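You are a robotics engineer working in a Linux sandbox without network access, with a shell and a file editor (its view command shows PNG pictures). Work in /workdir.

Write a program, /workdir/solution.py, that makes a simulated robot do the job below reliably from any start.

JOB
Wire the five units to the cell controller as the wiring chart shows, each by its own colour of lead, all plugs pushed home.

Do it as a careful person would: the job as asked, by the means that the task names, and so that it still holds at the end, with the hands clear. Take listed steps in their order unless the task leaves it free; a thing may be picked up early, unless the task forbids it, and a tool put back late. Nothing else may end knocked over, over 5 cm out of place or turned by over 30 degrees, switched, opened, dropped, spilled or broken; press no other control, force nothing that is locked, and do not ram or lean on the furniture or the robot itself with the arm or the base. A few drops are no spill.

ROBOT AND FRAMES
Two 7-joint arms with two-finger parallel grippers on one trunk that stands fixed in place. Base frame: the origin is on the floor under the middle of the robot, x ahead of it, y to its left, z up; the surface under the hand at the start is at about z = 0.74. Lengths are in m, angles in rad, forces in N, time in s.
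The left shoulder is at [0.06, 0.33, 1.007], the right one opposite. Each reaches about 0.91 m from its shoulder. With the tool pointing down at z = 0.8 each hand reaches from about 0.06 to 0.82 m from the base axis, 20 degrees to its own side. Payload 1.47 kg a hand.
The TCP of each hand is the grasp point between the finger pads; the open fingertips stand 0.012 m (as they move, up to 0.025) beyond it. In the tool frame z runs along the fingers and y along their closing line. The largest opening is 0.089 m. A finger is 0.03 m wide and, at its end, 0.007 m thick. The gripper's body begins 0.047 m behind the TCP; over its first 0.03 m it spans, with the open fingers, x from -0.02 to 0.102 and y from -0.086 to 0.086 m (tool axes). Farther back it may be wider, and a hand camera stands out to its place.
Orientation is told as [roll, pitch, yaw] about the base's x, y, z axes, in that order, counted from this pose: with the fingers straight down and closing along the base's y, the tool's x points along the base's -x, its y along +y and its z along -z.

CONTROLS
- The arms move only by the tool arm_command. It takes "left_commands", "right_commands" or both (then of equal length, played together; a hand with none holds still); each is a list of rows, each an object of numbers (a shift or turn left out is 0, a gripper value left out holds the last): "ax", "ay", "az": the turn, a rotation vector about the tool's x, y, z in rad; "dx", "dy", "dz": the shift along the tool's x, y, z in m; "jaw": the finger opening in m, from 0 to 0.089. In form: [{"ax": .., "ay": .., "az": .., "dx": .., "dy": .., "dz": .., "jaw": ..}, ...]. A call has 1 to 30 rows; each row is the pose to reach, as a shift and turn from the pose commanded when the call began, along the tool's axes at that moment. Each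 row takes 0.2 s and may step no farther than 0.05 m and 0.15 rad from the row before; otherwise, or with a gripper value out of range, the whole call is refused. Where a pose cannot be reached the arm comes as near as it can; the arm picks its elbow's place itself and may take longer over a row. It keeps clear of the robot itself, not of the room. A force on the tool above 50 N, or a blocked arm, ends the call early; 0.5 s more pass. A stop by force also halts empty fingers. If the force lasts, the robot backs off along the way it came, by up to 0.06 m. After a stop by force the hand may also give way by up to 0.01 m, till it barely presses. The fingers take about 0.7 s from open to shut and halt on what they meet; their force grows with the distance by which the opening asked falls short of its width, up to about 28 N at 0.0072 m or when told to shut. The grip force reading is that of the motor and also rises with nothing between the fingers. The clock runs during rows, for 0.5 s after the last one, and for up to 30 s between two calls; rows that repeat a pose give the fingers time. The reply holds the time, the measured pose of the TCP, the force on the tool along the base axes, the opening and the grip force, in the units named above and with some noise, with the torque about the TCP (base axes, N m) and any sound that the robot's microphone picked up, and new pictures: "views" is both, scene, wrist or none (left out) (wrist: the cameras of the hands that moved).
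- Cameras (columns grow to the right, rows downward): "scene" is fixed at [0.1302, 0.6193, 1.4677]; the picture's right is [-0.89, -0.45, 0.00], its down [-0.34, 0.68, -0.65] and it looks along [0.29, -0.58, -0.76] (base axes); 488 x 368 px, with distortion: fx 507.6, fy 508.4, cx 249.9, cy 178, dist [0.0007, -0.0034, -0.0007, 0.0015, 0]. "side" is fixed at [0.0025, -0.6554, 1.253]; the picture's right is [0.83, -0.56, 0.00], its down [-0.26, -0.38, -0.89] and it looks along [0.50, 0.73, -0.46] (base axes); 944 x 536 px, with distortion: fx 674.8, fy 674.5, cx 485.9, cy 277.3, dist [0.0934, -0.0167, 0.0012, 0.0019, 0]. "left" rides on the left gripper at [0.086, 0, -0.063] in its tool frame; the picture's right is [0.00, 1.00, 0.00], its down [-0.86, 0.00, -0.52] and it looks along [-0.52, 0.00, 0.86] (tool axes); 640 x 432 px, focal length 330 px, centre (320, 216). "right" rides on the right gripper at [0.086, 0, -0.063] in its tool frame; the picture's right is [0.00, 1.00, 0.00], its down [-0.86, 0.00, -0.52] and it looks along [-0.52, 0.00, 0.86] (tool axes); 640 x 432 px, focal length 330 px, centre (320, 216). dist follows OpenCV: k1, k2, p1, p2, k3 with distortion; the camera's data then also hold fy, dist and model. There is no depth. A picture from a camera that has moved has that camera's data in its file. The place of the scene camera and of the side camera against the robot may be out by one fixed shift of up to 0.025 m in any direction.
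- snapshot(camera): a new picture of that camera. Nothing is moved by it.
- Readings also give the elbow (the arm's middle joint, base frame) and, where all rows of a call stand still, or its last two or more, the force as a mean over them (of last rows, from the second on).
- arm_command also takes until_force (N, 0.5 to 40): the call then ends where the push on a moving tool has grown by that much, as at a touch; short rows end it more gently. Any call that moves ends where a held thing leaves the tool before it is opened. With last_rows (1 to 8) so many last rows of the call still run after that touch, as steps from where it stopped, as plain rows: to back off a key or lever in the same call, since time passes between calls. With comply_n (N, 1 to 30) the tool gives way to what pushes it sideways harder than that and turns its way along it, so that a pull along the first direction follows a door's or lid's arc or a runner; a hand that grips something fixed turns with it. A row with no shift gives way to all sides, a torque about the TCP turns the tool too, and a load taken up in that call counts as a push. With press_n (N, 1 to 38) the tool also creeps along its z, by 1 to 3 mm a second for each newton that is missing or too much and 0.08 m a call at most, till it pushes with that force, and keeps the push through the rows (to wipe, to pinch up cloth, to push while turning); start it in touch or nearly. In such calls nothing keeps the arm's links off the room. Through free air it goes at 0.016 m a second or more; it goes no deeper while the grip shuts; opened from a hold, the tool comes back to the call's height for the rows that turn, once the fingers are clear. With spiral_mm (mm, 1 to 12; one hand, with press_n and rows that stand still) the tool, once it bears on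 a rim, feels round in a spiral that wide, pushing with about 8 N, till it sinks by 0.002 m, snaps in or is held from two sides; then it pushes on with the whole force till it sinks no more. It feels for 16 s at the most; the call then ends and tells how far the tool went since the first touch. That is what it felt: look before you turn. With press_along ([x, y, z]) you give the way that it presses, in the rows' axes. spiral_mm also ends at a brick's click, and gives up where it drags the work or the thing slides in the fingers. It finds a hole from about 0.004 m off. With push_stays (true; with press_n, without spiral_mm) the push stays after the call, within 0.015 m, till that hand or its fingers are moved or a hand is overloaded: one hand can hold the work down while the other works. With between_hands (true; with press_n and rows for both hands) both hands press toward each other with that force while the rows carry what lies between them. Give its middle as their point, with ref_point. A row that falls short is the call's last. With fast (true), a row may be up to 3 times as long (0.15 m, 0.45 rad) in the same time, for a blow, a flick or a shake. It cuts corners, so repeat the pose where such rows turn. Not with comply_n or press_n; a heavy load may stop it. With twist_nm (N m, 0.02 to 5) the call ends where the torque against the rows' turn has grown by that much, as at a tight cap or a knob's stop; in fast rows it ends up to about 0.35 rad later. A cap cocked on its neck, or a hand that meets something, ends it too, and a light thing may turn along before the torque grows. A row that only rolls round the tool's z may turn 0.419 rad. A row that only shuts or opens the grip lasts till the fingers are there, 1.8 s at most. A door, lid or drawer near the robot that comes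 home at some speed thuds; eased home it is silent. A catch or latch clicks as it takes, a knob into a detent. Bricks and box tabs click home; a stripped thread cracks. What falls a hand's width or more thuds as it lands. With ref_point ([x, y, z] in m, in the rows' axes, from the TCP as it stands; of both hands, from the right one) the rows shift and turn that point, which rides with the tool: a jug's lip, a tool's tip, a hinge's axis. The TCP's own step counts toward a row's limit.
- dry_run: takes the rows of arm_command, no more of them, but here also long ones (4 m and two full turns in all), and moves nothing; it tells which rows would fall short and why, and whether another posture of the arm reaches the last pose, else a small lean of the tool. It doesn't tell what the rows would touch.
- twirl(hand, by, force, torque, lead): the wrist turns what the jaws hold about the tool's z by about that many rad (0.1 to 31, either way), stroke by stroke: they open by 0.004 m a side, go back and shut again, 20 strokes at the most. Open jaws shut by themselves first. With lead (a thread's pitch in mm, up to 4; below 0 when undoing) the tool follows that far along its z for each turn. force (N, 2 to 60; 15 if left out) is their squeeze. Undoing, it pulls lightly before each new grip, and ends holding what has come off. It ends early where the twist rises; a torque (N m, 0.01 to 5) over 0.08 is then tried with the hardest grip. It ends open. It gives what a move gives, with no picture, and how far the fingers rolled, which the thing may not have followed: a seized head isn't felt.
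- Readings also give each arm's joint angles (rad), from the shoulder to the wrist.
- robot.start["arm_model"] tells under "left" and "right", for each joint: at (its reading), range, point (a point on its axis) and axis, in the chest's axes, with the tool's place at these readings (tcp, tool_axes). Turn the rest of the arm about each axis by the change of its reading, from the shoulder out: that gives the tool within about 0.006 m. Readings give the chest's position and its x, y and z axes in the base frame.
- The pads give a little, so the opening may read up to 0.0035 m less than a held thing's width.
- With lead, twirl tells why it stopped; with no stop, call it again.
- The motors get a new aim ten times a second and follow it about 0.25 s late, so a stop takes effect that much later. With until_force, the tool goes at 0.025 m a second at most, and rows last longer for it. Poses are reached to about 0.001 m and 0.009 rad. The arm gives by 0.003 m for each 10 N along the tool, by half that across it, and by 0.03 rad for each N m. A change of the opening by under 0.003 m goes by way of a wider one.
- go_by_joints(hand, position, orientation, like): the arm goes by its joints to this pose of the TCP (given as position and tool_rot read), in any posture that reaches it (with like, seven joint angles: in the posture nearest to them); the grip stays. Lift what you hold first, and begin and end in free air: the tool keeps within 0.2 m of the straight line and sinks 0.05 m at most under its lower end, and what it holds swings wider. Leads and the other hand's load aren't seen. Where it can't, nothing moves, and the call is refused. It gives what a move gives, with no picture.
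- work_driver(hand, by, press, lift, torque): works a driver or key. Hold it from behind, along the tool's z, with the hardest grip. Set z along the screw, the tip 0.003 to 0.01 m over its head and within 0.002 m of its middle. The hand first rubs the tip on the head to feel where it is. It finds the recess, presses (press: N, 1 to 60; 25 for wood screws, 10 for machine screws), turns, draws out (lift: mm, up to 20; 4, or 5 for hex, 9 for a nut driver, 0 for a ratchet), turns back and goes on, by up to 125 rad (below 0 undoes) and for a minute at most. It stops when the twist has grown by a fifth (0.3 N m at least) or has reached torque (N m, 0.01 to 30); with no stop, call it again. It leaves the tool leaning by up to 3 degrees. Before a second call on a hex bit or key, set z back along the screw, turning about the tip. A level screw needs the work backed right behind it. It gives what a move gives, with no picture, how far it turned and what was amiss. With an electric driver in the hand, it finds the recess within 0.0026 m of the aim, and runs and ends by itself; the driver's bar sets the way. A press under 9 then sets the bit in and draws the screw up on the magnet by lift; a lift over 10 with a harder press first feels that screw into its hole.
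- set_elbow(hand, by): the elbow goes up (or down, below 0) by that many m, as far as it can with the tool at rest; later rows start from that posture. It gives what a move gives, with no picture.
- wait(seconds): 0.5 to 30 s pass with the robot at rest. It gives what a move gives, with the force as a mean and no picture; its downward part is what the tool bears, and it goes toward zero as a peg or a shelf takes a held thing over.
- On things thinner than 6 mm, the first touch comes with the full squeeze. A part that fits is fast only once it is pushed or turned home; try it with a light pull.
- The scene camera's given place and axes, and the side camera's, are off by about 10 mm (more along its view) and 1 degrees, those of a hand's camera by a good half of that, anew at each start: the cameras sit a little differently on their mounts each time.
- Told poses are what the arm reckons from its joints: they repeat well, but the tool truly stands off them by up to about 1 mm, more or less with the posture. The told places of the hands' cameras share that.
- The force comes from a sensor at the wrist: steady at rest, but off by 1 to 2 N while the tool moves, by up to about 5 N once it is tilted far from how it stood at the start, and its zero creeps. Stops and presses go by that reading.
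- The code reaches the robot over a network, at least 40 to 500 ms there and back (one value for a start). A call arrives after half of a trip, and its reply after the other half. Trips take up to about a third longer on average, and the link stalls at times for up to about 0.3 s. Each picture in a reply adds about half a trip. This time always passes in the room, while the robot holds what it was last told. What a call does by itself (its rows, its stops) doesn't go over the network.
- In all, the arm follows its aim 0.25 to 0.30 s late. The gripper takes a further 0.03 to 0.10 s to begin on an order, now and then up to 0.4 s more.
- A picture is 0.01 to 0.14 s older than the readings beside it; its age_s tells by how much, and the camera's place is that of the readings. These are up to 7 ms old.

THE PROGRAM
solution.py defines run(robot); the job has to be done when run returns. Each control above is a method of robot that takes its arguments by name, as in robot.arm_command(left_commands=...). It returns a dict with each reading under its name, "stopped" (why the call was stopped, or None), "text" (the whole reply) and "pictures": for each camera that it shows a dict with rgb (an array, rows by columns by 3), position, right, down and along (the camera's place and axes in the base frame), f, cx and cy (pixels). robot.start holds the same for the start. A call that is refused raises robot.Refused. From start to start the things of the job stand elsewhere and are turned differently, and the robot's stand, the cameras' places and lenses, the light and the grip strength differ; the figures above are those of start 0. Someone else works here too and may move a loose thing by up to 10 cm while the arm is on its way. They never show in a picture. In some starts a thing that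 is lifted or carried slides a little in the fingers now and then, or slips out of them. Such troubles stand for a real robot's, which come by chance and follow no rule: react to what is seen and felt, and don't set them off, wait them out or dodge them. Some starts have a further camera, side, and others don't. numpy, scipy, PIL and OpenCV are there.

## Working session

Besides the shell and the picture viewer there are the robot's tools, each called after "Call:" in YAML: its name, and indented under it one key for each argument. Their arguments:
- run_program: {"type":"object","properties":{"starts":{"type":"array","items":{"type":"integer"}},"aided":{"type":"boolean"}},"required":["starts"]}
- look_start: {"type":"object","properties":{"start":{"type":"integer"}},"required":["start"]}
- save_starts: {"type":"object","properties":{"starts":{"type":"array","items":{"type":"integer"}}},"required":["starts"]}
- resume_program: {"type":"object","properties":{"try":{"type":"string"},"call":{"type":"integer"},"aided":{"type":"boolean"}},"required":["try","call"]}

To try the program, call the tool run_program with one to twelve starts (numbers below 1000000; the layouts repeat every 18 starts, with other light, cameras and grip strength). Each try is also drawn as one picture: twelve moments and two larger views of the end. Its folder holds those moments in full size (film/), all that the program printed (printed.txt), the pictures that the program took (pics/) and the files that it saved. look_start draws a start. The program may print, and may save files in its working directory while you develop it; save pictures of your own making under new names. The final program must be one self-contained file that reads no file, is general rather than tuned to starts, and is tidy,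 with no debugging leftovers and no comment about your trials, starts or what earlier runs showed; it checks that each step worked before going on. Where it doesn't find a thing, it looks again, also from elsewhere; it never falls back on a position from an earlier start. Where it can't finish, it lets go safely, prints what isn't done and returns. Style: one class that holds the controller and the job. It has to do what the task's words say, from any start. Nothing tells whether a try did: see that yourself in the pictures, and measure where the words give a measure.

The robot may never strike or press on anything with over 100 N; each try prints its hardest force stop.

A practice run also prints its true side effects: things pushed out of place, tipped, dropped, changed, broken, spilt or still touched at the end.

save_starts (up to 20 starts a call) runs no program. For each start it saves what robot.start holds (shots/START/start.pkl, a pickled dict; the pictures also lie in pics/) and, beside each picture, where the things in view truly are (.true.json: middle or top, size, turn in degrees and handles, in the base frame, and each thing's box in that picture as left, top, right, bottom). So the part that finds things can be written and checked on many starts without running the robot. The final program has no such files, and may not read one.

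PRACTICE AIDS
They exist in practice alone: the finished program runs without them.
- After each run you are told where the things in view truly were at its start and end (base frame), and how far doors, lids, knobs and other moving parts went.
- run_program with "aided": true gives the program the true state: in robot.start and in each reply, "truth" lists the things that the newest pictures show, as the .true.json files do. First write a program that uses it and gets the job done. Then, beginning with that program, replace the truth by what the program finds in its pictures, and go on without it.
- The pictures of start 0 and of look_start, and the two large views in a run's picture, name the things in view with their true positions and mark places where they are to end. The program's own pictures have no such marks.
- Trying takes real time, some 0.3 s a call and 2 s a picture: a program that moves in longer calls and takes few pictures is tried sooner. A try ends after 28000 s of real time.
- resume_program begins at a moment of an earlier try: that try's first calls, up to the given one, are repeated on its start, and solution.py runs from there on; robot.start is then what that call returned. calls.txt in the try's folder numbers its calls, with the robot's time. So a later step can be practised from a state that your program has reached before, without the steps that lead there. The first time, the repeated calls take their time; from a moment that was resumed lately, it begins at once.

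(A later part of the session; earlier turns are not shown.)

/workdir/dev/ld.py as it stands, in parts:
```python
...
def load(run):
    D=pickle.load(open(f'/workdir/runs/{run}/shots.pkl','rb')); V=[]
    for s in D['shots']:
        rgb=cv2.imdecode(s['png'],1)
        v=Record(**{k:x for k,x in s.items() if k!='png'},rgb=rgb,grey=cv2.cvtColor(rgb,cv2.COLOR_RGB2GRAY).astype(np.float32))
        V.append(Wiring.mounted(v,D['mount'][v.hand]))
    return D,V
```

```bash
cd /workdir && sed -n 840,1257p solution.py
```

```text
            raised = np.r_[obstacles.hanging, obstacles.lying[clearance(axis, obstacles.lying) < 0.003]]
            grasp.cost += 0.6 * under_fingers(grasp, raised) + 0.45 * under_fingers(grasp, obstacles.plugs)
            grasp.cost += abs(grasp.pose[3]) * under_fingers(grasp, obstacles.lying)
            grasp.cost += 0.15 * max(0, abs(HANDS[hand] * grasp.pose[5] - 1.3) - 1.5)
            if gap > -0.004 and reach > 0:
                possible.append(grasp)
        return sorted(possible, key=lambda grasp: grasp.cost)

    def side_grasps(self, hand, lead, plug):
        """The ways to take a plug by its sides, as it is held to be put in; the best comes first."""
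        grasps = []
        for roll in np.radians([0, 5, -5, 9, -9, 13, -13, 16, -16, 19, -19, 22, -22]):
            floor = max(0.0052, 0.018 * abs(np.sin(roll))) + 0.015 * abs(np.sin(plug.pitch))
            depth = min(0.004, (plug.at[2] - TABLE - floor) / np.cos(roll))
            grasps.append(Record(plug=plug, pose=np.r_[plug.at, roll, plug.pitch, outward(hand, plug.heading)],
                                 offset=np.array([-0.004, 0, -depth]), jaw=CROSSWISE, width=0.0152, lean=0.0,
                                 cost=abs(roll) * (1 + plug.flat) + max(0, abs(plug.pitch) - 0.15)))
        return self.rated(hand, lead, 0.003, grasps)

    def end_grasps(self, hand, lead, plug):
        """The ways to pinch a plug's body lengthwise, above its pin and sleeve; that fits close to the boxes."""
        yaw = HANDS[hand] * ((HANDS[hand] * plug.heading + np.pi / 2 + 0.6) % np.pi - 0.6)
        roll = -plug.pitch * np.sin(plug.heading - yaw)
        ways = [(0.35, 0)] + [(-0.35, aside) for aside in (0, 0.003, 0.006, 0.009, 0.012)]
        return self.rated(hand, lead, 0.0045, [
            Record(plug=plug, pose=np.r_[plug.at, roll, lean, yaw], jaw=LENGTHWISE, width=0.03, lean=lean,
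                   offset=np.array([-aside, 0, 0.0071 if plug.flat else 0.0046]),
                   cost=0.1 + 0.7 * plug.flat + 5 * aside + 0.05 * lean)
            for lean, aside in ways])

    def park(self, hand):
        """Take an empty hand out of the other's way."""
        self.move({hand: np.r_[self.face - 0.1, self.middle + 0.5 * HANDS[hand], 0.95, 0, 0, 0.8 * HANDS[hand]]})

    def pick_up(self, grasps, goals):
        """Look at plugs from close by and grip them, coming from over the poses that they are to be brought to.

        True if all are held; else the hands are empty and raised.
        """
        if len(grasps) == 1:
            self.park(other(*grasps))
        for hand in sorted(goals, key=lambda hand: HANDS[hand] * (self.middle - goals[hand][1])):
            x, y, *_, yaw = goals[hand]
            self.swing(hand, np.array([min(x, self.face - 0.11), y, SWING_Z, 0, 0, yaw]))
        hovers = {hand: backed(grasp.pose, 0.085) for hand, grasp in grasps.items()}
        above = {hand: np.r_[hover[:2], CLEAR_Z, hover[3:]] for hand, hover in hovers.items()}
        if self.move(above, jaw=max(grasp.jaw for grasp in grasps.values())) and self.move(hovers, rest=1):
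            failed = [hand for hand, grasp in grasps.items() if not self.second_look(hand, grasp)]
        else:
            failed = list(grasps)
        for hand in sorted(grasps, key=lambda hand: -grasps[hand].cost):
            if not failed and not self.take(hand, grasps[hand]):
                failed.append(hand)
        for hand in failed:
            print(f"The {hand} hand could not take a {grasps[hand].plug.colour} plug.")
            self.misses.append((grasps[hand].plug.at, grasps[hand].jaw))
        for hand, grasp in grasps.items() if failed else ():
            self.let_go(hand, grasp.jaw)
        return not failed

    def second_look(self, hand, grasp):
        """Set a grasp right by a picture from above it. False if the plug is no longer there."""
        old = grasp.plug
        plug = fit_plug([self.painted(self.view(hand))], old.colour, old.flat, old.pose, [0.005, 0.005, 0, 0, 0, 0.2])
        if not (plug and plug.match > 0.65 and np.linalg.norm(plug.at - old.at) < 0.008):
            return False
        pose = np.r_[plug.at, grasp.pose[3:5], grasp.pose[5] + plug.heading - old.heading]
        grasp.pose = shifted(pose, *(-tool_axes(pose) @ grasp.offset))
        return True

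    def take(self, hand, grasp):
        """Go down round a plug and grip it. True if it is held."""
        over = shifted(backed(grasp.pose, 0.004), z=0.01)
        if self.move({hand: shifted(over, z=0.024)}) and self.settle(hand, over, touch=6):
            self.feel({hand: shifted(grasp.pose, z=-0.002 * abs(np.sin(grasp.pose[3])))}, 3.5, step=0.004)
            short = self.pose(hand)[2] - grasp.pose[2]
            if short < 0.003 and abs(self.grip(hand, SHUT) - grasp.width) < 0.0027:
                grasp.offset = grasp.offset + [0, 0, short - 0.0005]
                self.held[hand] = grasp
                return True
        return False

    def let_go(self, hand, jaw=CROSSWISE):
        """Open a hand a little and raise it clear of the leads and boxes."""
        self.held.pop(hand, None)
        self.grip(hand, jaw)
        if self.aim[hand][2] < CARRY_Z:
            self.move({hand: backed(self.aim[hand], CARRY_Z - self.aim[hand][2])})
        if self.aim[hand][2] < CLEAR_Z:
            self.move({hand: shifted(self.aim[hand], -0.01, 0, CLEAR_Z - self.aim[hand][2])})

    def bringing(self, hand, point, angles=(0, 0, 0)):
        """The pose in which a hand has the middle of its plug at a point."""
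        pose = np.r_[point, angles]
        return shifted(pose, *(-tool_axes(pose) @ self.held[hand].offset))

    def set_down(self, hand):
        """Lower the held plug onto the table and let go of it; under a hard pull, let go at once."""
        grasp = self.held[hand]
        if self.holds(hand) and np.linalg.norm(self.state[hand + "_force"]) < 15:
            pose = self.aim[hand]
            drop = (pose[:3] + tool_axes(pose) @ grasp.offset)[2] - TABLE - PLUG_HALF[2]
            self.feel({hand: shifted(pose, z=-max(0, drop - 0.012))}, 4)
            self.feel({hand: shifted(pose, z=0.0005 - drop)}, 2.5, step=0.004)
        self.let_go(hand, grasp.jaw)

    # ------------------------------------------------ where to lay a plug down

    def tangle(self, hand, lead, spots, hanging):
        """How much hanging cables would hinder a hand that takes its plug from these spots to its socket."""
        hanging = hanging[::3]
        x, y = (hanging[:, :2] - spots[:, None]).transpose(2, 0, 1)
        passed = (np.abs(x) < 0.015) & (y * HANDS[hand] < 0)
        detour = (passed * HANDS[hand] * (hanging[:, 1] - lead.sockets[hand].at[1])).max(1, initial=0)
        return 14 * lack(clearance(hanging, spots), 0.035) + 12 * lack(0.06, detour)

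    def awkwardness(self, hand, lead, spots):
        """How hard it would be for a hand to take its plug from these spots of the table and put it in."""
        obstacles = self.obstacles(lead)
        x, y = spots.T
        from_boxes = np.hypot(self.face - x, lack(0.33, np.abs(y - self.middle)))
        from_edges = np.min([x - self.edge, y - self.ends[0], self.ends[1] - y], 0)
        from_cables = clearance(obstacles.lying, spots)
        reach = self.wrist_gap(hand, np.c_[spots, np.full(len(spots), TABLE)], (0, 0, HANDS[hand] * np.pi / 2))
        loops = np.vstack([obstacles.hanging[:, :2]] + [self.hang(earlier) for earlier in lead.earlier])
        return (self.tangle(hand, lead, spots, loops) + 25 * lack(clearance(obstacles.plugs, spots), 0.03)
                + 10 * lack(from_cables, 0.011) + 2 * lack(from_cables, 0.022) + 12 * lack(from_boxes, 0.062)
                + 25 * lack(from_edges, 0.03) + 12 * lack(reach, 0.02))

    def rate_spots(self, lead, role, here, far):
        """Spots for the plug that a role's hand is to put in, the headings there and what each would cost.

        The plug is carried straight from here, and draws a loose far end along.
        """
        spots = np.mgrid[-0.25:-0.064:0.005, -0.62:0.62:0.01].reshape(2, -1).T + [self.face, self.middle]
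        path = np.linspace(here, spots, 9)[1:]
        ends = np.tile(far, (len(spots), 1))
        if lead.sockets[other(role)].filled:
            span = np.linalg.norm(spots - far, axis=1)
            cost = 10 * lack(span, 0.2) + 30 * lack(0.3, span)
        else:
            for place in path:
                span = np.linalg.norm(place - ends, axis=1) + 1e-9
                ends = ends + (place - ends) * (lack(LEAD_SPAN, span) / span)[:, None]
            along = (here - far) / np.linalg.norm(here - far)
            cost = 5 * lack(span, LEAD_SPAN - 0.015) + np.abs((ends - far) @ [[0.4 * along[0], -12 * along[1]],
                                                                             [0.4 * along[1], 12 * along[0]]]).sum(1)
            cost += np.mean([self.awkwardness(other(role), lead, ends + jitter)
                             for jitter in ([0.005, 0.01], [-0.005, -0.01])], 0)
        for earlier in lead.earlier:
            cost += 50 * lack(clearance(earlier.trace, np.linspace(ends, spots, 30)).min(0), 0.018)
        headings = np.arctan2(*(spots - ends).T[::-1])
        cost += 2 * self.awkwardness(role, lead, spots) + np.linalg.norm((spots - here) * [1.5, 0.4], axis=1)
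        cost += 20 * lack(clearance(self.obstacles(lead).hanging, path).min(0), 0.025)
        cost += 0.5 * lack(0.4, np.abs(outward(role, headings) - HANDS[role] * np.pi / 2))
        cost += np.linalg.norm(spots - here, axis=1) < 0.015
        places = np.c_[spots, np.full(len(spots), TABLE + PLUG_HALF[2])]
        return Record(role=role, at=places, headings=headings, cost=cost)

    def best_spot(self, hand, grasp, spots):
        """The best of the spots for a plug that is held in this way."""
        turns = (spots.headings - grasp.plug.heading + np.pi) % (2 * np.pi) - np.pi
        yaws = HANDS[hand] * np.clip(HANDS[hand] * (grasp.pose[5] + turns), -0.5, 5.0)
        path = np.linspace(grasp.plug.at, spots.at, 9)[1:]
        reach = self.wrist_gap(hand, path, (0, grasp.lean, grasp.pose[5]))
        cost = spots.cost + 30 * lack(reach[-1], 0.015) + 60 * lack(reach.min(0), 0)
        best = cost.argmin()
        return Record(role=spots.role, at=spots.at[best], angles=(0, grasp.lean, yaws[best]), cost=cost[best])

    # --------------------------------------------------------------- inserting

    def press(self, hand, spiral):
        """Push the held plug toward the boxes, feeling for the hole in a spiral. True if it snaps in."""
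        along = tool_axes(self.aim[hand])[0].tolist()
        rows = {hand + "_commands": self.rows(hand, [self.aim[hand]] * 8)}
        self.state = self.robot.arm_command(**rows, press_n=17, press_along=along, spiral_mm=spiral)
        self.aim[hand] = self.pose(hand)
        return "snap" in str(self.state.get("heard"))

    def is_fast(self, hand):
        """Whether the held plug stays in its socket under a light pull."""
        before = self.pose(hand)[0]
        self.move({hand: shifted(self.aim[hand], -0.007)}, touch=3.5, step=0.002)
        return bool(self.state["stopped"]) and self.holds(hand) and before - self.pose(hand)[0] < 0.003

    def push_in(self, hand, socket, spiral):
        """Push the held plug home from right before its socket and let go. If it does not hold, draw it back."""
        home = self.bringing(hand, seat(socket))
        self.move({hand: home}, touch=5, step=0.008)
        socket.snapped = self.press(hand, spiral) or (socket.filled and socket.snapped)
        deep = self.pose(hand)[0] > home[0] - 0.003
        socket.filled = (socket.snapped or deep) and self.is_fast(hand)
        if socket.filled:
            self.let_go(hand)
        else:
            self.move({hand: np.r_[home[0] - 0.024, self.aim[hand][1:]]}, step=0.01)
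        return socket.filled

    def insert(self, hand, socket):
        """Bring the held plug to its socket and put it in. True if it is home; else it is raised again."""
        ready = shifted(self.bringing(hand, seat(socket)), -0.024)
        for spiral in (5, 8):
            if not (self.feel({hand: ready}, 6) and self.settle(hand, ready) and self.holds(hand)):
                break
            if self.push_in(hand, socket, spiral):
                return True
        self.feel({hand: np.r_[self.face - 0.07, self.aim[hand][1], CARRY_Z, 0, 0, 0]}, 6)
        return False

    # ----------------------------------------------------------------- the job

    def wire(self, lead, grasps):
        """Take a lead by its loose plugs and put them in, the one nearer the middle first."""
        order = sorted(grasps, key=lambda hand: abs(lead.sockets[hand].at[1] - self.middle))
        first, last = order[0], order[-1]
        before = {hand: np.array([self.face - 0.07, lead.sockets[hand].at[1], CARRY_Z, 0, 0, 0]) for hand in grasps}
        waiting = dict(before)
        if first != last:
            waiting[last] = shifted(before[last], y=HANDS[last] * lack(abs(before[last][1] - before[first][1]), 0.24))
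        if not self.pick_up(grasps, waiting):
            return
        lifted = {hand: shifted(backed(self.aim[hand], 0.065), y=-0.008 * HANDS[hand] * (first != last))
                  for hand in grasps}
        if not (self.feel(lifted, 4) and self.feel(waiting, 4)):
            lead.snagged = all(map(self.holds, grasps))
        elif self.insert(first, lead.sockets[first]) and first != last:
            self.move({first: np.r_[self.face - 0.1, before[first][1] + 0.16 * HANDS[first], CLEAR_Z,
                                    0, 0, 0.3 * HANDS[first]]})
            if self.feel({last: before[last]}, 4):
                self.insert(last, lead.sockets[last])
        if self.held:
            lead.setbacks += 1
            self.put_back(lead, lifted)

    def push_again(self, lead, hand):
        """Grip a plug that stands proud of its socket, and push it home."""
        socket = lead.sockets[hand]
        socket.pushes += 1
        print(f"A {lead.colour} plug is pushed again.")
        grasp = Record(plug=socket.plug, pose=np.r_[socket.plug.at - [0.004, 0, 0.004], 0, 0, 0],
                       offset=np.array([-0.004, 0, -0.004]), jaw=CROSSWISE, width=0.0152, lean=0.0)
        self.park(other(hand))
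        self.swing(hand, np.r_[self.face - 0.11, grasp.pose[1], SWING_Z, 0, 0, 0])
        if not (self.move({hand: np.r_[grasp.pose[:2], CLEAR_Z, 0, 0, 0]}, jaw=grasp.jaw) and self.take(hand, grasp)):
            self.let_go(hand)
        elif not (self.push_in(hand, socket, 3) or self.insert(hand, socket)):
            self.put_back(lead, {hand: self.aim[hand]})

    def put_back(self, lead, lifted):
        """Lay down the plugs that did not go in: where they came from, or else within reach of the other end."""
        for hand in list(self.held):
            print(f"A {lead.colour} plug {'is laid down again' if self.holds(hand) else 'slipped from the fingers'}.")
            if not self.holds(hand):
                self.let_go(hand)
        goals = {hand: lifted[hand] for hand in self.held}
        for hand in goals:
            if other(hand) not in goals:
                self.park(other(hand))
            if lead.sockets[other(hand)].filled:
                spots = self.rate_spots(lead, hand, self.aim[hand][:2], self.far_end(lead, hand))
                spot = self.best_spot(hand, self.held[hand], spots)
                goals[hand] = self.bringing(hand, spot.at + 0.06 * UP, spot.angles)
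        if goals:
            self.feel(goals, 4)
        for hand in goals:
            self.set_down(hand)

    def shift(self, lead, grasps, spot):
        """Move one plug of a lead to a spot, carrying it just over the other plugs."""
        hand, = grasps
        lead.setbacks += 0.5 * (not lead.earlier)
        lead.shifts[spot.role] += 1
        lead.snagged = False
        if self.pick_up(grasps, {hand: np.r_[spot.at, spot.angles]}):
            if not (self.feel({hand: backed(self.aim[hand], 0.022)}, 4)
                    and self.feel({hand: self.bringing(hand, spot.at + 0.02 * UP, spot.angles)}, 3)):
                lead.shifts[spot.role] += 2
            self.set_down(hand)

    def roles(self, lead):
        """The loose plugs of a lead, by the hands that are to put them in."""
        hands = [hand for hand, socket in lead.sockets.items() if not socket.filled]
        if len(hands) > len(lead.loose) == 1 and np.sin(lead.loose[0].heading) < 0:
            hands.reverse()
        return dict(zip(hands, lead.loose))

    def far_end(self, lead, role):
        """Where the cable ends that leaves the plug of a role."""
        plugs, socket = self.roles(lead), lead.sockets[other(role)]
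        if socket.filled:
            return socket.at[:2] - [0.07, 0]
        if other(role) in plugs:
            return plugs[other(role)].at[:2]
        points = np.r_[lead.trace, [plugs[role].at - 0.1 * turn(*plugs[role].pose[3:])[:, 0]]]
        return points[np.linalg.norm(points - plugs[role].at, axis=1).argmax(), :2]

    def plan(self, lead):
        """The next step for a lead: to wire it if that is easy, else to move a plug so that it will be."""
        plugs = self.roles(lead)
        grasps = {hand: best for hand, plug in plugs.items() for best in self.side_grasps(hand, lead, plug)[:1]}
        if len(grasps) + lead.anchored == 2:
            hanging = self.obstacles(lead).hanging
            troubles = [grasp.cost + 0.5 * self.tangle(hand, lead, grasp.plug.at[None, :2], hanging)[0]
                        for hand, grasp in grasps.items()]
            apart = lead.anchored or grasps["left"].pose[1] - grasps["right"].pose[1] > 0.28
            if apart and not lead.snagged and max(troubles) < 0.25 + 0.25 * lead.setbacks:
                return functools.partial(self.wire, lead, grasps)
        return self.plan_shift(lead, np.inf)

    def plan_shift(self, lead, limit):
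        """The best step that moves a plug of a lead to a better spot, if it costs less than the limit."""
        step = None
        for role, plug in self.roles(lead).items():
            spots = self.rate_spots(lead, role, plug.at[:2], self.far_end(lead, role))
            for hand in HANDS:
                for grasp in self.side_grasps(hand, lead, plug)[:1] + self.end_grasps(hand, lead, plug):
                    spot = self.best_spot(hand, grasp, spots)
                    cost = grasp.cost + spot.cost + 0.2 * (hand != role) + 0.3 * lead.shifts[role]
                    if cost < limit:
                        step, limit = functools.partial(self.shift, lead, {hand: grasp}, spot), cost
        return step

    def plan_clearing(self, first, later):
        """A step that moves a later lead away while that is easy, if it lies across the first or in its loop."""
        for lead in later:
            trapped = any(self.tangle(hand, lead, plug.at[None, :2], self.hang(first))[0] > 0.5
                          for hand, plug in self.roles(lead).items())
            free = not lead.anchored and all(lower != lead.colour for _, lower in self.crossings)
            if free and (trapped or (lead.colour, first.colour) in self.crossings):
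                step = self.plan_shift(lead, 1.2 - 0.3 * sum(lead.shifts.values()))
                if step:
                    return step
        return None

    def hang(self, lead):
        """The loop in which a lead will hang once it is wired, seen from above."""
        left, right = [socket.at[1] for socket in lead.sockets.values()]
        across = np.cos(np.linspace(0, np.pi, 400))
        depth = np.sqrt(lack((left - right) ** 2, (0.93 * LEAD_SPAN) ** 2)) / 2
        out = depth * (1 - np.abs(across) ** 2.5) ** 0.4
        return np.c_[self.face - out, (left + right + (left - right) * across) / 2]

    def best_order(self, leads):
        """The order of wiring in which the fewest leads are lifted from under others or get hung over."""
        tangles = {(earlier.colour, later.colour, hand):
                   self.tangle(hand, later, plug.at[None, :2], self.hang(earlier))[0]
                   for earlier in self.leads for later in leads for hand, plug in self.roles(later).items()}

        def cost(order):
            total, wired = 0.0, [lead.colour for lead in self.leads if all(lead is not each for each in leads)]
            for rank, lead in enumerate(order):
                left, right = [min(0.6, max([0] + [tangles.get((colour, lead.colour, hand), 0) for colour in wired]))
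                               for hand in HANDS]
                total += left + right + 3 * left * right
                total += 0.5 * sum((lead.colour, earlier.colour) in self.crossings for earlier in order[:rank])
                urgency = (0.5 * (lead.anchored or lead is self.in_work) - 0.4 * lack(1.5, lead.setbacks)
                           + 3 * np.mean([plug.at[0] for plug in lead.loose] or [0]))
                total += rank * urgency
                wired.append(lead.colour)
            return total

        return min(itertools.permutations(leads), key=cost)

    def next_step(self):
        """The step for the lead that comes first in the best order, or for the next one that can be taken."""
        for lead in self.leads:
            for hand, socket in lead.sockets.items():
                if socket.filled and socket.proud and socket.pushes < 3:
                    return functools.partial(self.push_again, lead, hand)
        order = self.best_order(self.unwired())
        while order:
            for rank, lead in enumerate(order):
                lead.earlier = order[:rank]
            self.in_work, *order = order
            step = self.plan(self.in_work)
            if step:
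                return self.plan_clearing(self.in_work, order) or step
        return None

    def unwired(self):
        return [lead for lead in self.leads if not all(socket.filled for socket in lead.sockets.values())]

    def work(self):
        """Read the chart; then take one step at a time, and look at the whole table after each."""
        for hand, side in HANDS.items():
            self.swing(hand, np.array([0.36, 0.22 * side, 1.0, 0, 0, 0]))
        self.read_chart(self.survey())
        self.look()
        for _ in range(ROUNDS):
            step = self.next_step()
            if not step:
                break
            step()
            self.look()

    def report(self):
        """Print what is not done."""
        faults = [f"the {lead.colour} lead is not wired" for lead in self.unwired()]
        faults += [f"a {lead.colour} plug may not be home"
                   for lead in self.leads for socket in lead.sockets.values() if socket.proud]
        if faults or not self.leads:
            print(f"Not done: {'; '.join(faults) or 'no lead is wired'}.")
        else:
            print("All leads are wired as the chart shows.")

    def run(self):
        """Do the job. Whatever comes of it, end with empty hands and tell what is not done."""
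        try:
            self.work()
        except (RuntimeError, ValueError, self.robot.Refused) as trouble:
            print(f"Stopped: {trouble}.")
            for hand in list(self.held):
                self.set_down(hand)
        self.report()


def run(robot):
    Wiring(robot).run()
```

```bash
cd /workdir && cat build.sh; ls; ls src tmp | head -150; ls tries | tail -30
```

```text
#!/bin/bash
# usage: build.sh [experiment]   (no argument: the final program)
cd /workdir/src
if [ -z "$1" ]; then cat [0-8]_*.py 9_run.py > ../solution.py; else cat [0-8]_*.py devbase.py "$1" > ../solution.py; fi
cat [0-8]_*.py > ../dev/core.py
python3 -m py_compile ../solution.py && wc -l ../solution.py
__pycache__
build.sh
dev
lg.sh
montage.py
pics
runs
shots
sm.sh
solution.py
src
start0
tmp
tr.py
src:
0_head.py
1_vision.py
2_motion.py
3_survey.py
4_chart.py
5_table.py
6_hands.py
7_job.py
9_run.py
devbase.py
exp1.py
exp2.py
exp3.py
exp4.py
exp5.py
exp6.py
exp7.py
exp8.py
exp9.py

tmp:
a.png
a4.png
a5.png
b.png
c.png
final_v020.py
final_v023.py
final_v030.py
final_v034.py
m.png
m_left_0.png
m_left_1.png
m_left_2.png
m_right_0.png
m_right_1.png
m_right_2.png
m_scene_0.png
m_scene_1.png
m_scene_2.png
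m_side_0.png
m_side_1.png
m_side_2.png
o1.5.txt
o3.0.txt
src_v011
src_v014
src_v018
src_v020
src_v023
src_v026
src_v028
src_v030
src_v034ls: cannot access 'tries': No such file or directory
```

```bash
cd /workdir && ls runs | tail -40; ls dev; cat src/devbase.py; cat src/exp3.py; cat lg.sh sm.sh
```

```text
029_start9115
030_start144356
030_start195835
030_start301679
030_start304588
030_start312121
030_start449385
030_start45008
030_start560079
030_start564136
030_start71976
030_start776369
030_start825286
031_start199074
031_start225586
031_start304924
031_start400008
031_start433731
031_start535553
031_start636055
031_start739186
031_start745596
031_start779964
031_start883607
031_start885836
032_start535553
032_start883607
033_start535553
034_start174506
034_start26267
034_start340497
034_start492272
034_start500008
034_start500014
034_start500016
034_start500020
034_start600011
034_start700001
034_start739743
034_start95665
base.py
ch.py
ch2.py
col.py
core.py
core_old.py
cr.py
cr2.py
cr3.py
ev.py
fs.py
geo0.py
hard.py
jolts.py
kin.py
lay.py
ld.py
lint.py
lp.py
mont.py
mp.py
om.py
orders.py
p2.py
p3.py
pl.py
seat.py
snap.py
snap2.py
sock.py
sv.py
top.py


# ======================= DEV =======================
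import pickle, time as _time
_LOG = open('log.txt', 'w')
def log(*a):
    print(*[np.round(x, 4).tolist() if isinstance(x, np.ndarray) else (round(x, 4) if isinstance(x, float) else x) for x in a], file=_LOG, flush=True)
class Spy:
    def __init__(s, robot):
        s._r = robot; s.start = robot.start; s.Refused = robot.Refused; s.truth = {}; s.n = 0; s.t = 0; s.last_truth=None
    def __getattr__(s, name):
        f = getattr(s._r, name)
        def call(**kw):
            s.n += 1
            try: r = f(**kw)
            except s.Refused as e:
                log('   #%d' % s.n, name, 'REFUSED', str(e)[:200]); raise
            if r.get('truth'): s.last_truth = r['truth']
            if name == 'snapshot': return r
            if name == 'dry_run':
                log('   #%d dry' % s.n, r['text'][:230].replace('\n', ' ')); return r
            s.t = r['t']
            hs = [h for h in HANDS if h + '_commands' in kw or kw.get('hand') == h] or list(HANDS)
            o = {k: v for k, v in kw.items() if not k.endswith('_commands') and k not in ('like', 'position', 'orientation')}
            ex = {k: v for k, v in r.items() if not k.startswith(('left', 'right', 'chest', 'stops so')) and k not in ('t', 'text', 'stopped', 'truth', 'pictures')}
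            def tip(h):
                p = np.r_[r[h + '_position'], r[h + '_tool_rot']]; p[:3] += TIP * tool_axes(p)[:, 2]
                return '%s(%.4f %.4f %.4f|%.2f %.2f %.2f)F%s w%.4f J%s' % (h[0], *p, r[h + '_force'], r[h + '_gripper_width'], ','.join('%.1f' % a for a in r[h + '_joint angles']))
            log('   #%d t%.1f' % (s.n, r['t']), ' '.join(tip(h) for h in hs), o or '', (r['stopped'] or '')[:100], ex or '')
            return r
        return call
class DevBase(Wiring):
    def __init__(s, robot):
        s.shots = []; s.tag = ''
        super().__init__(Spy(robot))
    def view(s, hand):
        v = super().view(hand)
        v.truth = s.robot.last_truth; v.n = s.robot.n
        ok, png = cv2.imencode('.png', v.rgb)
        s.shots.append(dict(tag=s.tag, n=v.n, hand=hand, png=png, f=v.f, centre=v.centre, told_at=v.told_at, told_axes=v.told_axes, pose=v.pose, truth=v.truth, jaw=s.state[hand + '_gripper_width']))
        return v
    def save(s):
        pickle.dump(dict(shots=s.shots, mount=s.mount, sockets=[(k.at, k.flat) for k in s.sockets]), open('shots.pkl', 'wb'))
class Dev(DevBase):
    def fmt(s,c,at,h,t): return '%s(%.0f,%.0f,%.0f h%.0f p%.0f)'%(c[0],(s.face-at[0])*1000,(at[1]-s.middle)*1000,(at[2]-TABLE)*1000,(np.degrees(h)+180)%360-180,t)
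    def tshow(s,views,c=None):
        L=[]
        for v in views:
            for t in v.truth or []:
                if 'plug' in t['name'] and c in(None,t['name'].split()[0]) and all(q['name']!=t['name'] or np.linalg.norm(np.subtract(q['centre'],t['centre']))>0.008 for q in L): L.append(t)
        if L: log('  TRUTH',' '.join(s.fmt(t['name'],t['centre'],np.radians(t['yaw']+90),t['tilt']-90) for t in sorted(L,key=lambda t:(t['name'],-t['centre'][1]))))
    def survey(s):
        s.tag='survey'; r=super().survey(); log('  SOCKETS',len(s.sockets),s.face,s.middle,len(r)); return r
    def read_chart(s,v):
        s.tag='chart'; super().read_chart(v); log('  CHART',[(l.colour,[[k is q for q in s.sockets].index(True) for k in l.sockets.values()]) for l in s.leads])
    def look(s,*a):
        s.tag='look'; V=super().look(*a); s.tshow(V)
        log('  FOUND',' '.join(s.fmt(p.colour,p.at,p.heading,np.degrees(p.pitch))+'%.2f'%p.match for l in sorted(s.leads,key=lambda l:l.colour) for p in sorted(l.loose,key=lambda p:-p.at[1])),'filled',''.join(str(int(k.filled)) for k in s.sockets),'over',[a[0]+b[0] for a,b in sorted(s.crossings)],'views',len(V))
        log('  SEATS',' '.join('-' if not k.filled else 'None' if not k.plug else '%.1f'%((seat(k)[0]-k.plug.at[0])*1000) for k in s.sockets))
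        return V
    def next_step(s):
        st=super().next_step()
        if st and st.func.__name__=='push_again': log('== t%.0f'%s.robot.t,'push',st.args[0].colour,st.args[1])
        elif st:
            a=st.args
            log('== t%.0f'%s.robot.t,st.func.__name__,a[0].colour,' '.join('%s %s roll %.0f lean %.2f cost %.2f %s'%(h,'end' if g.jaw>0.03 else 'side',np.degrees(g.pose[3]),g.lean,g.cost,s.fmt(g.plug.colour,g.plug.at,g.plug.heading,0)) for h,g in a[1].items()),'to %s %.2f'%(s.fmt('>',a[2].at,a[2].angles[2],0),a[2].cost) if len(a)>2 else '')
        else: log('== t%.0f end'%s.robot.t)
        return st
    def second_look(s,h,g):
        s.tag='above'; p=g.pose.copy(); r=super().second_look(h,g)
        log('  SECOND',h,r and ((g.pose-p)[:3]*1000).round(1).tolist() or None); return r
    def take(s,h,g):
        r=super().take(h,g); log('  TAKE',h,r,s.state[h+'_gripper_width'],g.offset); return r
    def put_back(s,*a):
        log('  PUTBACK'); return super().put_back(*a)
    def feel(s,g,f,**o):
        r=super().feel(g,f,**o)
        if not r and s.held and not o: log('  BLOCKED',list(g),f,[s.holds(h) for h in g])
        return r
    def push_in(s,h,k,sp):
        if False:
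            s.tag='pre'; v=s.view(h); s.tshow([v],s.held[h].plug.colour); log('  socket',((k.at-[s.face,s.middle,TABLE])*1000).round(1))
        r=super().push_in(h,k,sp); log('  INSERT',h,r); return r
def run(robot):
    d = Dev(robot)
    try: d.run()
    except Exception:
        import traceback; log(traceback.format_exc()); print('CRASH')
    finally: d.save()
#!/bin/bash
# compact view of a log
sed -e "s/stopped in row \([0-9]*\) (\(.\)[a-z]* hand): the force on the tool changed by as much.*/TOUCH-\2/" -e "s/'press_along': \[[^]]*\], //" -e "s/{'until_force': \([0-9.]*\)}/u\1/" -e 's/^   //' -e 's/-0\.00\b/0/g; s/\b0\.00\b/0/g; s/\b0\.\([0-9]\)/.\1/g; s/, /,/g' "$1" | cut -c1-${2:-220}
#!/bin/bash
# one-line summaries of the steps of runs
for d in "$@"; do echo -n "$(basename $d): "; grep -v '^   #' $d/log.txt | awk '/^==/{printf "\n  |%s %s %s", $2,substr($3,1,1)=="w"?"WIRE":$3,$4; for(i=5;i<=NF;i++) if($i=="roll") printf " %s%s%s", substr($(i-2),1,1),substr($(i-1),1,1),$(i+1)} /TAKE.*False/{printf " TAKEFAIL-%s(%s)",$2,$4} /SECOND.*None/{printf " GONE-%s",$2} /INSERT/{printf " %s",($3=="True"?"ok":"INSFAIL-"$2)} /Traceback/{printf " CRASH"} /FAULT/{printf " <%s-%s>",$2,substr($3,1,1)} /PUTBACK/{printf " PUTBACK"} /BLOCKED/{printf " BLOCKED"}' | tr -d '\n'; echo; done
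```

```bash
cd /workdir && cat dev/seat.py; ls runs/034_start500014 runs/029_start9115; for d in runs/029_*; do echo $d; grep -c SEATS $d/log.txt; done; grep -E "SEATS|TRUTH|== " runs/029_start9115/log.txt | cut -c1-260 | tail -12; for n in $(ls runs | cut -d_ -f1 | sort -u); do echo -n "$n:$(ls -d runs/${n}_* | wc -l)/$(ls runs/${n}_*/shots.pkl 2>/dev/null | wc -l) "; done
```

```text
from pl import *
def truths(G,c):
    L=[]
    for v in G:
        for t in v.truth or []:
            if t['name']==c+' plug' and all(np.linalg.norm(np.subtract(q['centre'],t['centre']))>0.008 for q in L): L.append(t)
    return L
if __name__=='__main__':
  for r in sys.argv[1:]:
    D,V=load(r); w=full(D); GS=groups(V,'look'); w.find_edges([w.painted(v) for v in GS[0]])
    for k in range(len(GS))[-3:]:
        G=[w.painted(v) for v in GS[k]]; out=[]
        for l in w.leads:
            T=truths(G,l.colour)
            for s in l.sockets.values():
                t=[t for t in T if np.linalg.norm(t['centre']-(s.at-[0.015,0,0]))<0.01]
                p=fit_plug(G,l.colour,l.flat,np.r_[s.at-[0.0155,0,0],0,0,0],[0.004,0.001,0.001,0,0.05,0.05])
                tt='%.1f'%((w.face-t[0]['centre'][0])*1000) if t else '--'
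                out.append('%s %s>%s'%(l.colour[0],tt,'%.1f/%.2f/%d'%((w.face-p.at[0])*1000,p.match,p.views) if p else None))
        print(r,k,'  '.join(out))
runs/029_start9115:
calls.txt
film
film.png
log.txt
pics
printed.txt
shots.pkl
solution.py

runs/034_start500014:
calls.txt
film
film.png
pics
printed.txt
solution.py
runs/029_start9100
16
runs/029_start9101
17
runs/029_start9102
13
runs/029_start9103
14
runs/029_start9104
20
runs/029_start9105
14
runs/029_start9106
12
runs/029_start9107
11
runs/029_start9108
13
runs/029_start9109
13
runs/029_start9112
14
runs/029_start9115
14
  TRUTH b(246,277,7 h90 p0) b(247,-156,7 h-90 p0) g(16,73,41 h0 p-2) g(15,-148,41 h0 p-1) r(15,-65,40 h0 p-1) r(15,-223,41 h0 p-2) w(16,-19,40 h0 p-1) w(15,-298,40 h0 p-1) y(90,-179,8 h63 p-2) y(212,-585,7 h-95 p0)
  SEATS - - - 0.1 - 0.1 0.5 0.7 0.2 -0.5
== t568 wire yellow left side roll 0 lean 0.00 cost 0.00 y(89,-179,7 h63 p0) right side roll 0 lean 0.00 cost 0.00 y(209,-583,7 h-95 p0) 
  TRUTH b(246,277,7 h90 p0) b(247,-156,7 h-90 p0) g(16,73,40 h0 p-1) g(15,-147,40 h-1 p-1) r(15,-65,40 h0 p0) r(15,-221,40 h-4 p0) w(16,-19,40 h1 p-1) w(15,-298,40 h-1 p-1) y(16,212,41 h0 p-2) y(16,26,40 h3 p-1)
  SEATS - 0.6 - 0.2 0.6 -0.0 0.5 0.5 0.5 -0.6
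== t666 shift blue left side roll 5 lean 0.00 cost 0.17 b(247,275,7 h90 p0) to >(125,340,7 h75 p0) 0.37
  TRUTH b(125,341,7 h75 p0) b(243,-75,7 h-104 p0) g(16,73,40 h0 p-1) g(15,-147,40 h-1 p-1) r(15,-65,40 h0 p0) r(15,-221,40 h-4 p0) w(16,-19,40 h1 p-1) w(15,-298,40 h-1 p-1) y(16,212,41 h0 p-2) y(16,26,40 h3 p-1)
  SEATS - 0.5 - 0.1 0.5 0.1 0.4 0.6 0.3 -1.0
== t704 wire blue left side roll 0 lean 0.00 cost 0.00 b(126,340,7 h75 p0) right side roll 0 lean 0.00 cost 0.00 b(242,-75,7 h-103 p0) 
  TRUTH b(14,297,41 h0 p-2) b(14,119,40 h1 p0) g(16,73,40 h0 p-1) g(15,-147,40 h-1 p-1) r(15,-65,40 h0 p0) r(15,-221,40 h-4 p0) w(16,-19,40 h1 p-1) w(15,-298,40 h-1 p-1) y(16,212,41 h0 p-2) y(16,26,40 h3 p-1)
  SEATS -1.4 0.4 -1.6 -0.2 0.3 -0.3 -0.0 0.2 -0.2 -1.4
== t785 end
002:1/0 003:1/1 004:6/6 005:1/1 006:1/1 007:1/1 008:4/4 009:2/2 011:6/6 012:2/2 013:2/2 014:6/6 015:2/0 016:1/0 017:1/0 018:12/12 019:6/6 020:12/0 021:12/0 022:4/4 023:12/0 024:4/4 025:1/1 026:12/12 027:1/1 028:12/12 029:12/12 030:12/0 031:12/0 032:2/2 033:1/0 034:12/0 
```

```bash
cd /workdir && cat > dev/seat2.py <<'EOF'
import sys,re,glob,pickle,numpy as np,collections
rows=[]
for d in sorted(sum([glob.glob('/workdir/runs/%s_*'%n) for n in sys.argv[1:]],[])):
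    try: D=pickle.load(open(d+'/shots.pkl','rb'))
    except Exception as e: continue
    S=D['sockets']
    if len(S)!=10: continue
    P=np.array([s[0] for s in S]); face=np.median(P[:,0]); mid=P[[0,-1],1].mean()
    least=[0.5]*10; T=[]; first=[None]*10; lines=open(d+'/log.txt').read().split('\n')
    nl=sum('SEATS' in l for l in lines); k=0
    for l in lines:
        if l.startswith('  TRUTH'): T=[(m[0],*map(float,m[1:])) for m in re.findall(r'(\w)\((-?\d+),(-?\d+),(-?\d+) h(-?\d+) p(-?\d+)\)',l)]
        if l.startswith('  SEATS'):
            k+=1
            for i,g in enumerate(l.split()[1:]):
                if g in('-','None'): continue
                g=float(g)+1.0*bool(S[i][1])
                t=[t for t in T if abs(t[2]-(P[i,1]-mid)*1000)<8 and t[3]>30 and t[1]<30]
                tt=t[0][1] if t else np.nan
                if first[i] is None and t: first[i]=tt
                least[i]=min(least[i],g)
                rows.append((d[-16:],k,nl,i,t[0][0] if t else '?',bool(S[i][1]),g,g-least[i],tt,tt-(first[i] if first[i] is not None else np.nan)))
e=np.array([r[7] for r in rows]); print(len(rows),'looks')
print(np.histogram(e,[0,.3,.6,.8,1,1.2,1.4,1.6,1.8,2.5,10]))
for r in rows:
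    if r[7]>0.95 or r[9]>=2 or r[8]>=17: print('%s look %d/%d sock %d %s flat %d est %.1f rise %.1f truth %.0f trise %.0f'%r)
EOF
python3 dev/seat2.py 026 028 029 024 022 | head -120
```

```text
2624 looks
(array([1570,  615,  174,  103,   57,   30,   26,   17,   25,    7]), array([ 0. ,  0.3,  0.6,  0.8,  1. ,  1.2,  1.4,  1.6,  1.8,  2.5, 10. ]))
s/022_start52020 look 10/10 sock 0 b flat 1 est 1.5 rise 1.0 truth 13 trise 0
s/022_start52020 look 10/10 sock 1 y flat 0 est 1.9 rise 1.4 truth 15 trise 0
ns/024_start7032 look 10/13 sock 9 w flat 0 est -0.5 rise 1.0 truth 16 trise 1
ns/024_start7032 look 12/13 sock 1 y flat 0 est 1.5 rise 1.0 truth 16 trise 0
ns/026_start8100 look 9/12 sock 7 g flat 0 est 1.5 rise 1.0 truth 15 trise 0
ns/026_start8100 look 12/12 sock 7 g flat 0 est 1.6 rise 1.1 truth 15 trise 0
ns/026_start8100 look 12/12 sock 8 r flat 0 est 1.6 rise 1.1 truth 15 trise 0
ns/026_start8101 look 6/17 sock 9 w flat 0 est 4.8 rise 4.3 truth 20 trise 0
ns/026_start8102 look 9/44 sock 7 g flat 0 est 0.8 rise 1.0 truth 16 trise 0
ns/026_start8102 look 12/44 sock 9 w flat 0 est 0.2 rise 1.0 truth 17 trise 2
ns/026_start8102 look 13/44 sock 9 w flat 0 est 0.6 rise 1.4 truth 17 trise 2
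ns/026_start8102 look 14/44 sock 9 w flat 0 est 0.1 rise 0.9 truth 17 trise 2
ns/026_start8102 look 15/44 sock 9 w flat 0 est 0.3 rise 1.1 truth 17 trise 2
ns/026_start8102 look 16/44 sock 9 w flat 0 est 0.5 rise 1.3 truth 18 trise 3
ns/026_start8102 look 17/44 sock 7 g flat 0 est 0.6 rise 1.0 truth 16 trise 0
ns/026_start8102 look 17/44 sock 9 w flat 0 est 0.6 rise 1.4 truth 18 trise 3
ns/026_start8102 look 18/44 sock 9 w flat 0 est 1.0 rise 1.8 truth 18 trise 3
ns/026_start8102 look 21/44 sock 9 w flat 0 est -0.5 rise 0.6 truth 17 trise 2
ns/026_start8102 look 22/44 sock 3 g flat 0 est 2.0 rise 2.0 truth 18 trise 2
ns/026_start8102 look 22/44 sock 5 w flat 0 est 2.3 rise 2.6 truth 18 trise 2
ns/026_start8102 look 22/44 sock 9 w flat 0 est -0.4 rise 0.7 truth 17 trise 2
ns/026_start8102 look 23/44 sock 5 w flat 0 est 2.1 rise 2.4 truth 18 trise 2
ns/026_start8102 look 23/44 sock 9 w flat 0 est -0.2 rise 0.9 truth 17 trise 2
ns/026_start8102 look 24/44 sock 9 w flat 0 est -0.5 rise 0.6 truth 17 trise 2
ns/026_start8102 look 25/44 sock 7 g flat 0 est 0.6 rise 1.0 truth 16 trise 0
ns/026_start8102 look 25/44 sock 8 r flat 0 est 0.3 rise 1.1 truth 15 trise 0
ns/026_start8102 look 25/44 sock 9 w flat 0 est 0.9 rise 2.0 truth 17 trise 2
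ns/026_start8102 look 27/44 sock 7 g flat 0 est 1.0 rise 1.4 truth 16 trise 0
ns/026_start8102 look 28/44 sock 6 r flat 0 est 1.7 rise 1.5 truth 17 trise 2
ns/026_start8102 look 28/44 sock 7 g flat 0 est 0.7 rise 1.1 truth 16 trise 0
ns/026_start8102 look 28/44 sock 8 r flat 0 est 0.4 rise 1.2 truth 16 trise 1
ns/026_start8102 look 28/44 sock 9 w flat 0 est 0.0 rise 1.7 truth 16 trise 1
ns/026_start8102 look 29/44 sock 6 r flat 0 est 1.7 rise 1.5 truth 17 trise 2
ns/026_start8102 look 29/44 sock 7 g flat 0 est 0.7 rise 1.1 truth 16 trise 0
ns/026_start8102 look 29/44 sock 8 r flat 0 est 0.4 rise 1.2 truth 16 trise 1
ns/026_start8102 look 29/44 sock 9 w flat 0 est -0.1 rise 1.6 truth 16 trise 1
ns/026_start8102 look 30/44 sock 1 y flat 0 est 1.0 rise 1.1 truth 16 trise 0
ns/026_start8102 look 30/44 sock 6 r flat 0 est 2.1 rise 1.9 truth 17 trise 2
ns/026_start8102 look 30/44 sock 7 g flat 0 est 0.8 rise 1.2 truth 16 trise 0
ns/026_start8102 look 30/44 sock 8 r flat 0 est 0.9 rise 1.7 truth 16 trise 1
ns/026_start8102 look 30/44 sock 9 w flat 0 est 0.0 rise 1.7 truth 17 trise 2
ns/026_start8102 look 31/44 sock 7 g flat 0 est 0.7 rise 1.1 truth 16 trise 0
ns/026_start8102 look 31/44 sock 8 r flat 0 est 0.8 rise 1.6 truth 16 trise 1
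ns/026_start8102 look 31/44 sock 9 w flat 0 est -0.1 rise 1.6 truth 17 trise 2
ns/026_start8102 look 32/44 sock 6 r flat 0 est 1.4 rise 1.2 truth 16 trise 1
ns/026_start8102 look 32/44 sock 7 g flat 0 est 0.6 rise 1.0 truth 16 trise 0
ns/026_start8102 look 32/44 sock 8 r flat 0 est 0.9 rise 1.7 truth 16 trise 1
ns/026_start8102 look 32/44 sock 9 w flat 0 est 0.2 rise 1.9 truth 17 trise 2
ns/026_start8102 look 33/44 sock 1 y flat 0 est 1.5 rise 1.6 truth 16 trise 0
ns/026_start8102 look 33/44 sock 8 r flat 0 est 0.4 rise 1.2 truth 16 trise 1
ns/026_start8102 look 34/44 sock 1 y flat 0 est 1.0 rise 1.1 truth 16 trise 0
ns/026_start8102 look 34/44 sock 7 g flat 0 est 0.7 rise 1.1 truth 16 trise 0
ns/026_start8102 look 34/44 sock 8 r flat 0 est 1.0 rise 1.8 truth 16 trise 1
ns/026_start8102 look 34/44 sock 9 w flat 0 est -0.6 rise 1.1 truth 15 trise 0
ns/026_start8102 look 35/44 sock 1 y flat 0 est 1.1 rise 1.2 truth 16 trise 0
ns/026_start8102 look 35/44 sock 6 r flat 0 est 1.2 rise 1.0 truth 16 trise 1
ns/026_start8102 look 36/44 sock 6 r flat 0 est 1.4 rise 1.2 truth 16 trise 1
ns/026_start8102 look 36/44 sock 7 g flat 0 est 1.2 rise 1.6 truth 16 trise 0
ns/026_start8102 look 37/44 sock 6 r flat 0 est 1.3 rise 1.1 truth 16 trise 1
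ns/026_start8102 look 37/44 sock 7 g flat 0 est 0.7 rise 1.1 truth 16 trise 0
ns/026_start8102 look 37/44 sock 9 w flat 0 est -0.7 rise 1.0 truth 15 trise 0
ns/026_start8102 look 38/44 sock 1 y flat 0 est 0.9 rise 1.0 truth 16 trise 0
ns/026_start8102 look 38/44 sock 6 r flat 0 est 1.3 rise 1.1 truth 16 trise 1
ns/026_start8102 look 38/44 sock 7 g flat 0 est 0.7 rise 1.1 truth 16 trise 0
ns/026_start8102 look 38/44 sock 9 w flat 0 est -0.6 rise 1.1 truth 15 trise 0
ns/026_start8102 look 39/44 sock 5 w flat 0 est 1.3 rise 1.6 truth 17 trise 1
ns/026_start8102 look 39/44 sock 6 r flat 0 est 1.2 rise 1.0 truth 16 trise 1
ns/026_start8102 look 39/44 sock 9 w flat 0 est -0.5 rise 1.2 truth 16 trise 1
ns/026_start8102 look 40/44 sock 5 w flat 0 est 1.0 rise 1.3 truth 17 trise 1
ns/026_start8102 look 41/44 sock 3 g flat 0 est 0.9 rise 1.1 truth 17 trise 1
ns/026_start8102 look 41/44 sock 5 w flat 0 est 2.2 rise 2.5 truth 18 trise 2
ns/026_start8102 look 41/44 sock 6 r flat 0 est 1.5 rise 1.3 truth 16 trise 1
ns/026_start8102 look 41/44 sock 7 g flat 0 est 1.3 rise 1.7 truth 16 trise 0
ns/026_start8102 look 41/44 sock 8 r flat 0 est 1.5 rise 2.3 truth 17 trise 2
ns/026_start8102 look 41/44 sock 9 w flat 0 est -0.5 rise 1.2 truth 16 trise 1
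ns/026_start8102 look 42/44 sock 3 g flat 0 est 1.0 rise 1.2 truth 17 trise 1
ns/026_start8102 look 42/44 sock 6 r flat 0 est 1.7 rise 1.5 truth 16 trise 1
ns/026_start8102 look 42/44 sock 7 g flat 0 est 1.4 rise 1.8 truth 16 trise 0
ns/026_start8102 look 42/44 sock 8 r flat 0 est 1.6 rise 2.4 truth 17 trise 2
ns/026_start8102 look 42/44 sock 9 w flat 0 est -0.2 rise 1.5 truth 16 trise 1
ns/026_start8102 look 43/44 sock 1 y flat 0 est 0.9 rise 1.0 truth 16 trise 0
ns/026_start8102 look 43/44 sock 3 g flat 0 est 0.9 rise 1.1 truth 17 trise 1
ns/026_start8102 look 43/44 sock 6 r flat 0 est 1.2 rise 1.0 truth 16 trise 1
ns/026_start8102 look 44/44 sock 1 y flat 0 est 1.1 rise 1.2 truth 16 trise 0
ns/026_start8102 look 44/44 sock 3 g flat 0 est 1.3 rise 1.5 truth 17 trise 1
ns/026_start8102 look 44/44 sock 6 r flat 0 est 1.9 rise 1.7 truth 17 trise 2
ns/026_start8102 look 44/44 sock 7 g flat 0 est 1.6 rise 2.0 truth 16 trise 0
ns/026_start8102 look 44/44 sock 8 r flat 0 est 1.0 rise 1.8 truth 16 trise 1
ns/026_start8102 look 44/44 sock 9 w flat 0 est -0.1 rise 1.6 truth 16 trise 1
ns/026_start8103 look 15/44 sock 9 w flat 0 est 0.9 rise 1.2 truth 17 trise 2
ns/026_start8103 look 16/44 sock 9 w flat 0 est 0.8 rise 1.1 truth 17 trise 2
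ns/026_start8103 look 17/44 sock 5 w flat 0 est 1.9 rise 1.9 truth 17 trise 2
ns/026_start8103 look 17/44 sock 9 w flat 0 est 0.9 rise 1.2 truth 17 trise 2
ns/026_start8103 look 18/44 sock 9 w flat 0 est 1.1 rise 1.4 truth 17 trise 2
ns/026_start8103 look 19/44 sock 9 w flat 0 est 1.5 rise 1.8 truth 17 trise 2
ns/026_start8103 look 20/44 sock 9 w flat 0 est 1.2 rise 1.5 truth 17 trise 2
ns/026_start8103 look 21/44 sock 5 w flat 0 est 1.8 rise 1.8 truth 17 trise 2
ns/026_start8103 look 21/44 sock 9 w flat 0 est 1.8 rise 2.1 truth 17 trise 2
ns/026_start8103 look 22/44 sock 5 w flat 0 est 1.6 rise 1.6 truth 17 trise 2
ns/026_start8103 look 23/44 sock 5 w flat 0 est 2.0 rise 2.0 truth 17 trise 2
ns/026_start8103 look 26/44 sock 6 r flat 0 est 1.9 rise 1.4 truth 16 trise 1
ns/026_start8103 look 27/44 sock 6 r flat 0 est 1.7 rise 1.2 truth 16 trise 1
ns/026_start8103 look 27/44 sock 9 w flat 0 est 0.6 rise 0.9 truth 17 trise 2
ns/026_start8103 look 28/44 sock 5 w flat 0 est 1.7 rise 1.7 truth 17 trise 2
ns/026_start8103 look 28/44 sock 6 r flat 0 est 1.7 rise 1.2 truth 16 trise 1
ns/026_start8103 look 28/44 sock 9 w flat 0 est 1.1 rise 1.4 truth 17 trise 2
ns/026_start8103 look 29/44 sock 5 w flat 0 est 2.0 rise 2.0 truth 17 trise 2
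ns/026_start8103 look 29/44 sock 6 r flat 0 est 1.7 rise 1.2 truth 16 trise 1
ns/026_start8103 look 29/44 sock 9 w flat 0 est 1.5 rise 1.8 truth 17 trise 2
ns/026_start8103 look 30/44 sock 6 r flat 0 est 1.7 rise 1.2 truth 16 trise 1
ns/026_start8103 look 30/44 sock 9 w flat 0 est 1.2 rise 1.5 truth 17 trise 2
ns/026_start8103 look 31/44 sock 1 y flat 0 est 1.6 rise 1.1 truth 16 trise 0
ns/026_start8103 look 31/44 sock 6 r flat 0 est 2.3 rise 1.8 truth 17 trise 2
ns/026_start8103 look 31/44 sock 9 w flat 0 est 1.3 rise 1.6 truth 17 trise 2
ns/026_start8103 look 32/44 sock 1 y flat 0 est 1.6 rise 1.1 truth 16 trise 0
ns/026_start8103 look 32/44 sock 6 r flat 0 est 2.3 rise 1.8 truth 17 trise 2
ns/026_start8103 look 32/44 sock 9 w flat 0 est 0.7 rise 1.0 truth 17 trise 2
ns/026_start8103 look 33/44 sock 6 r flat 0 est 2.3 rise 1.8 truth 17 trise 2
```

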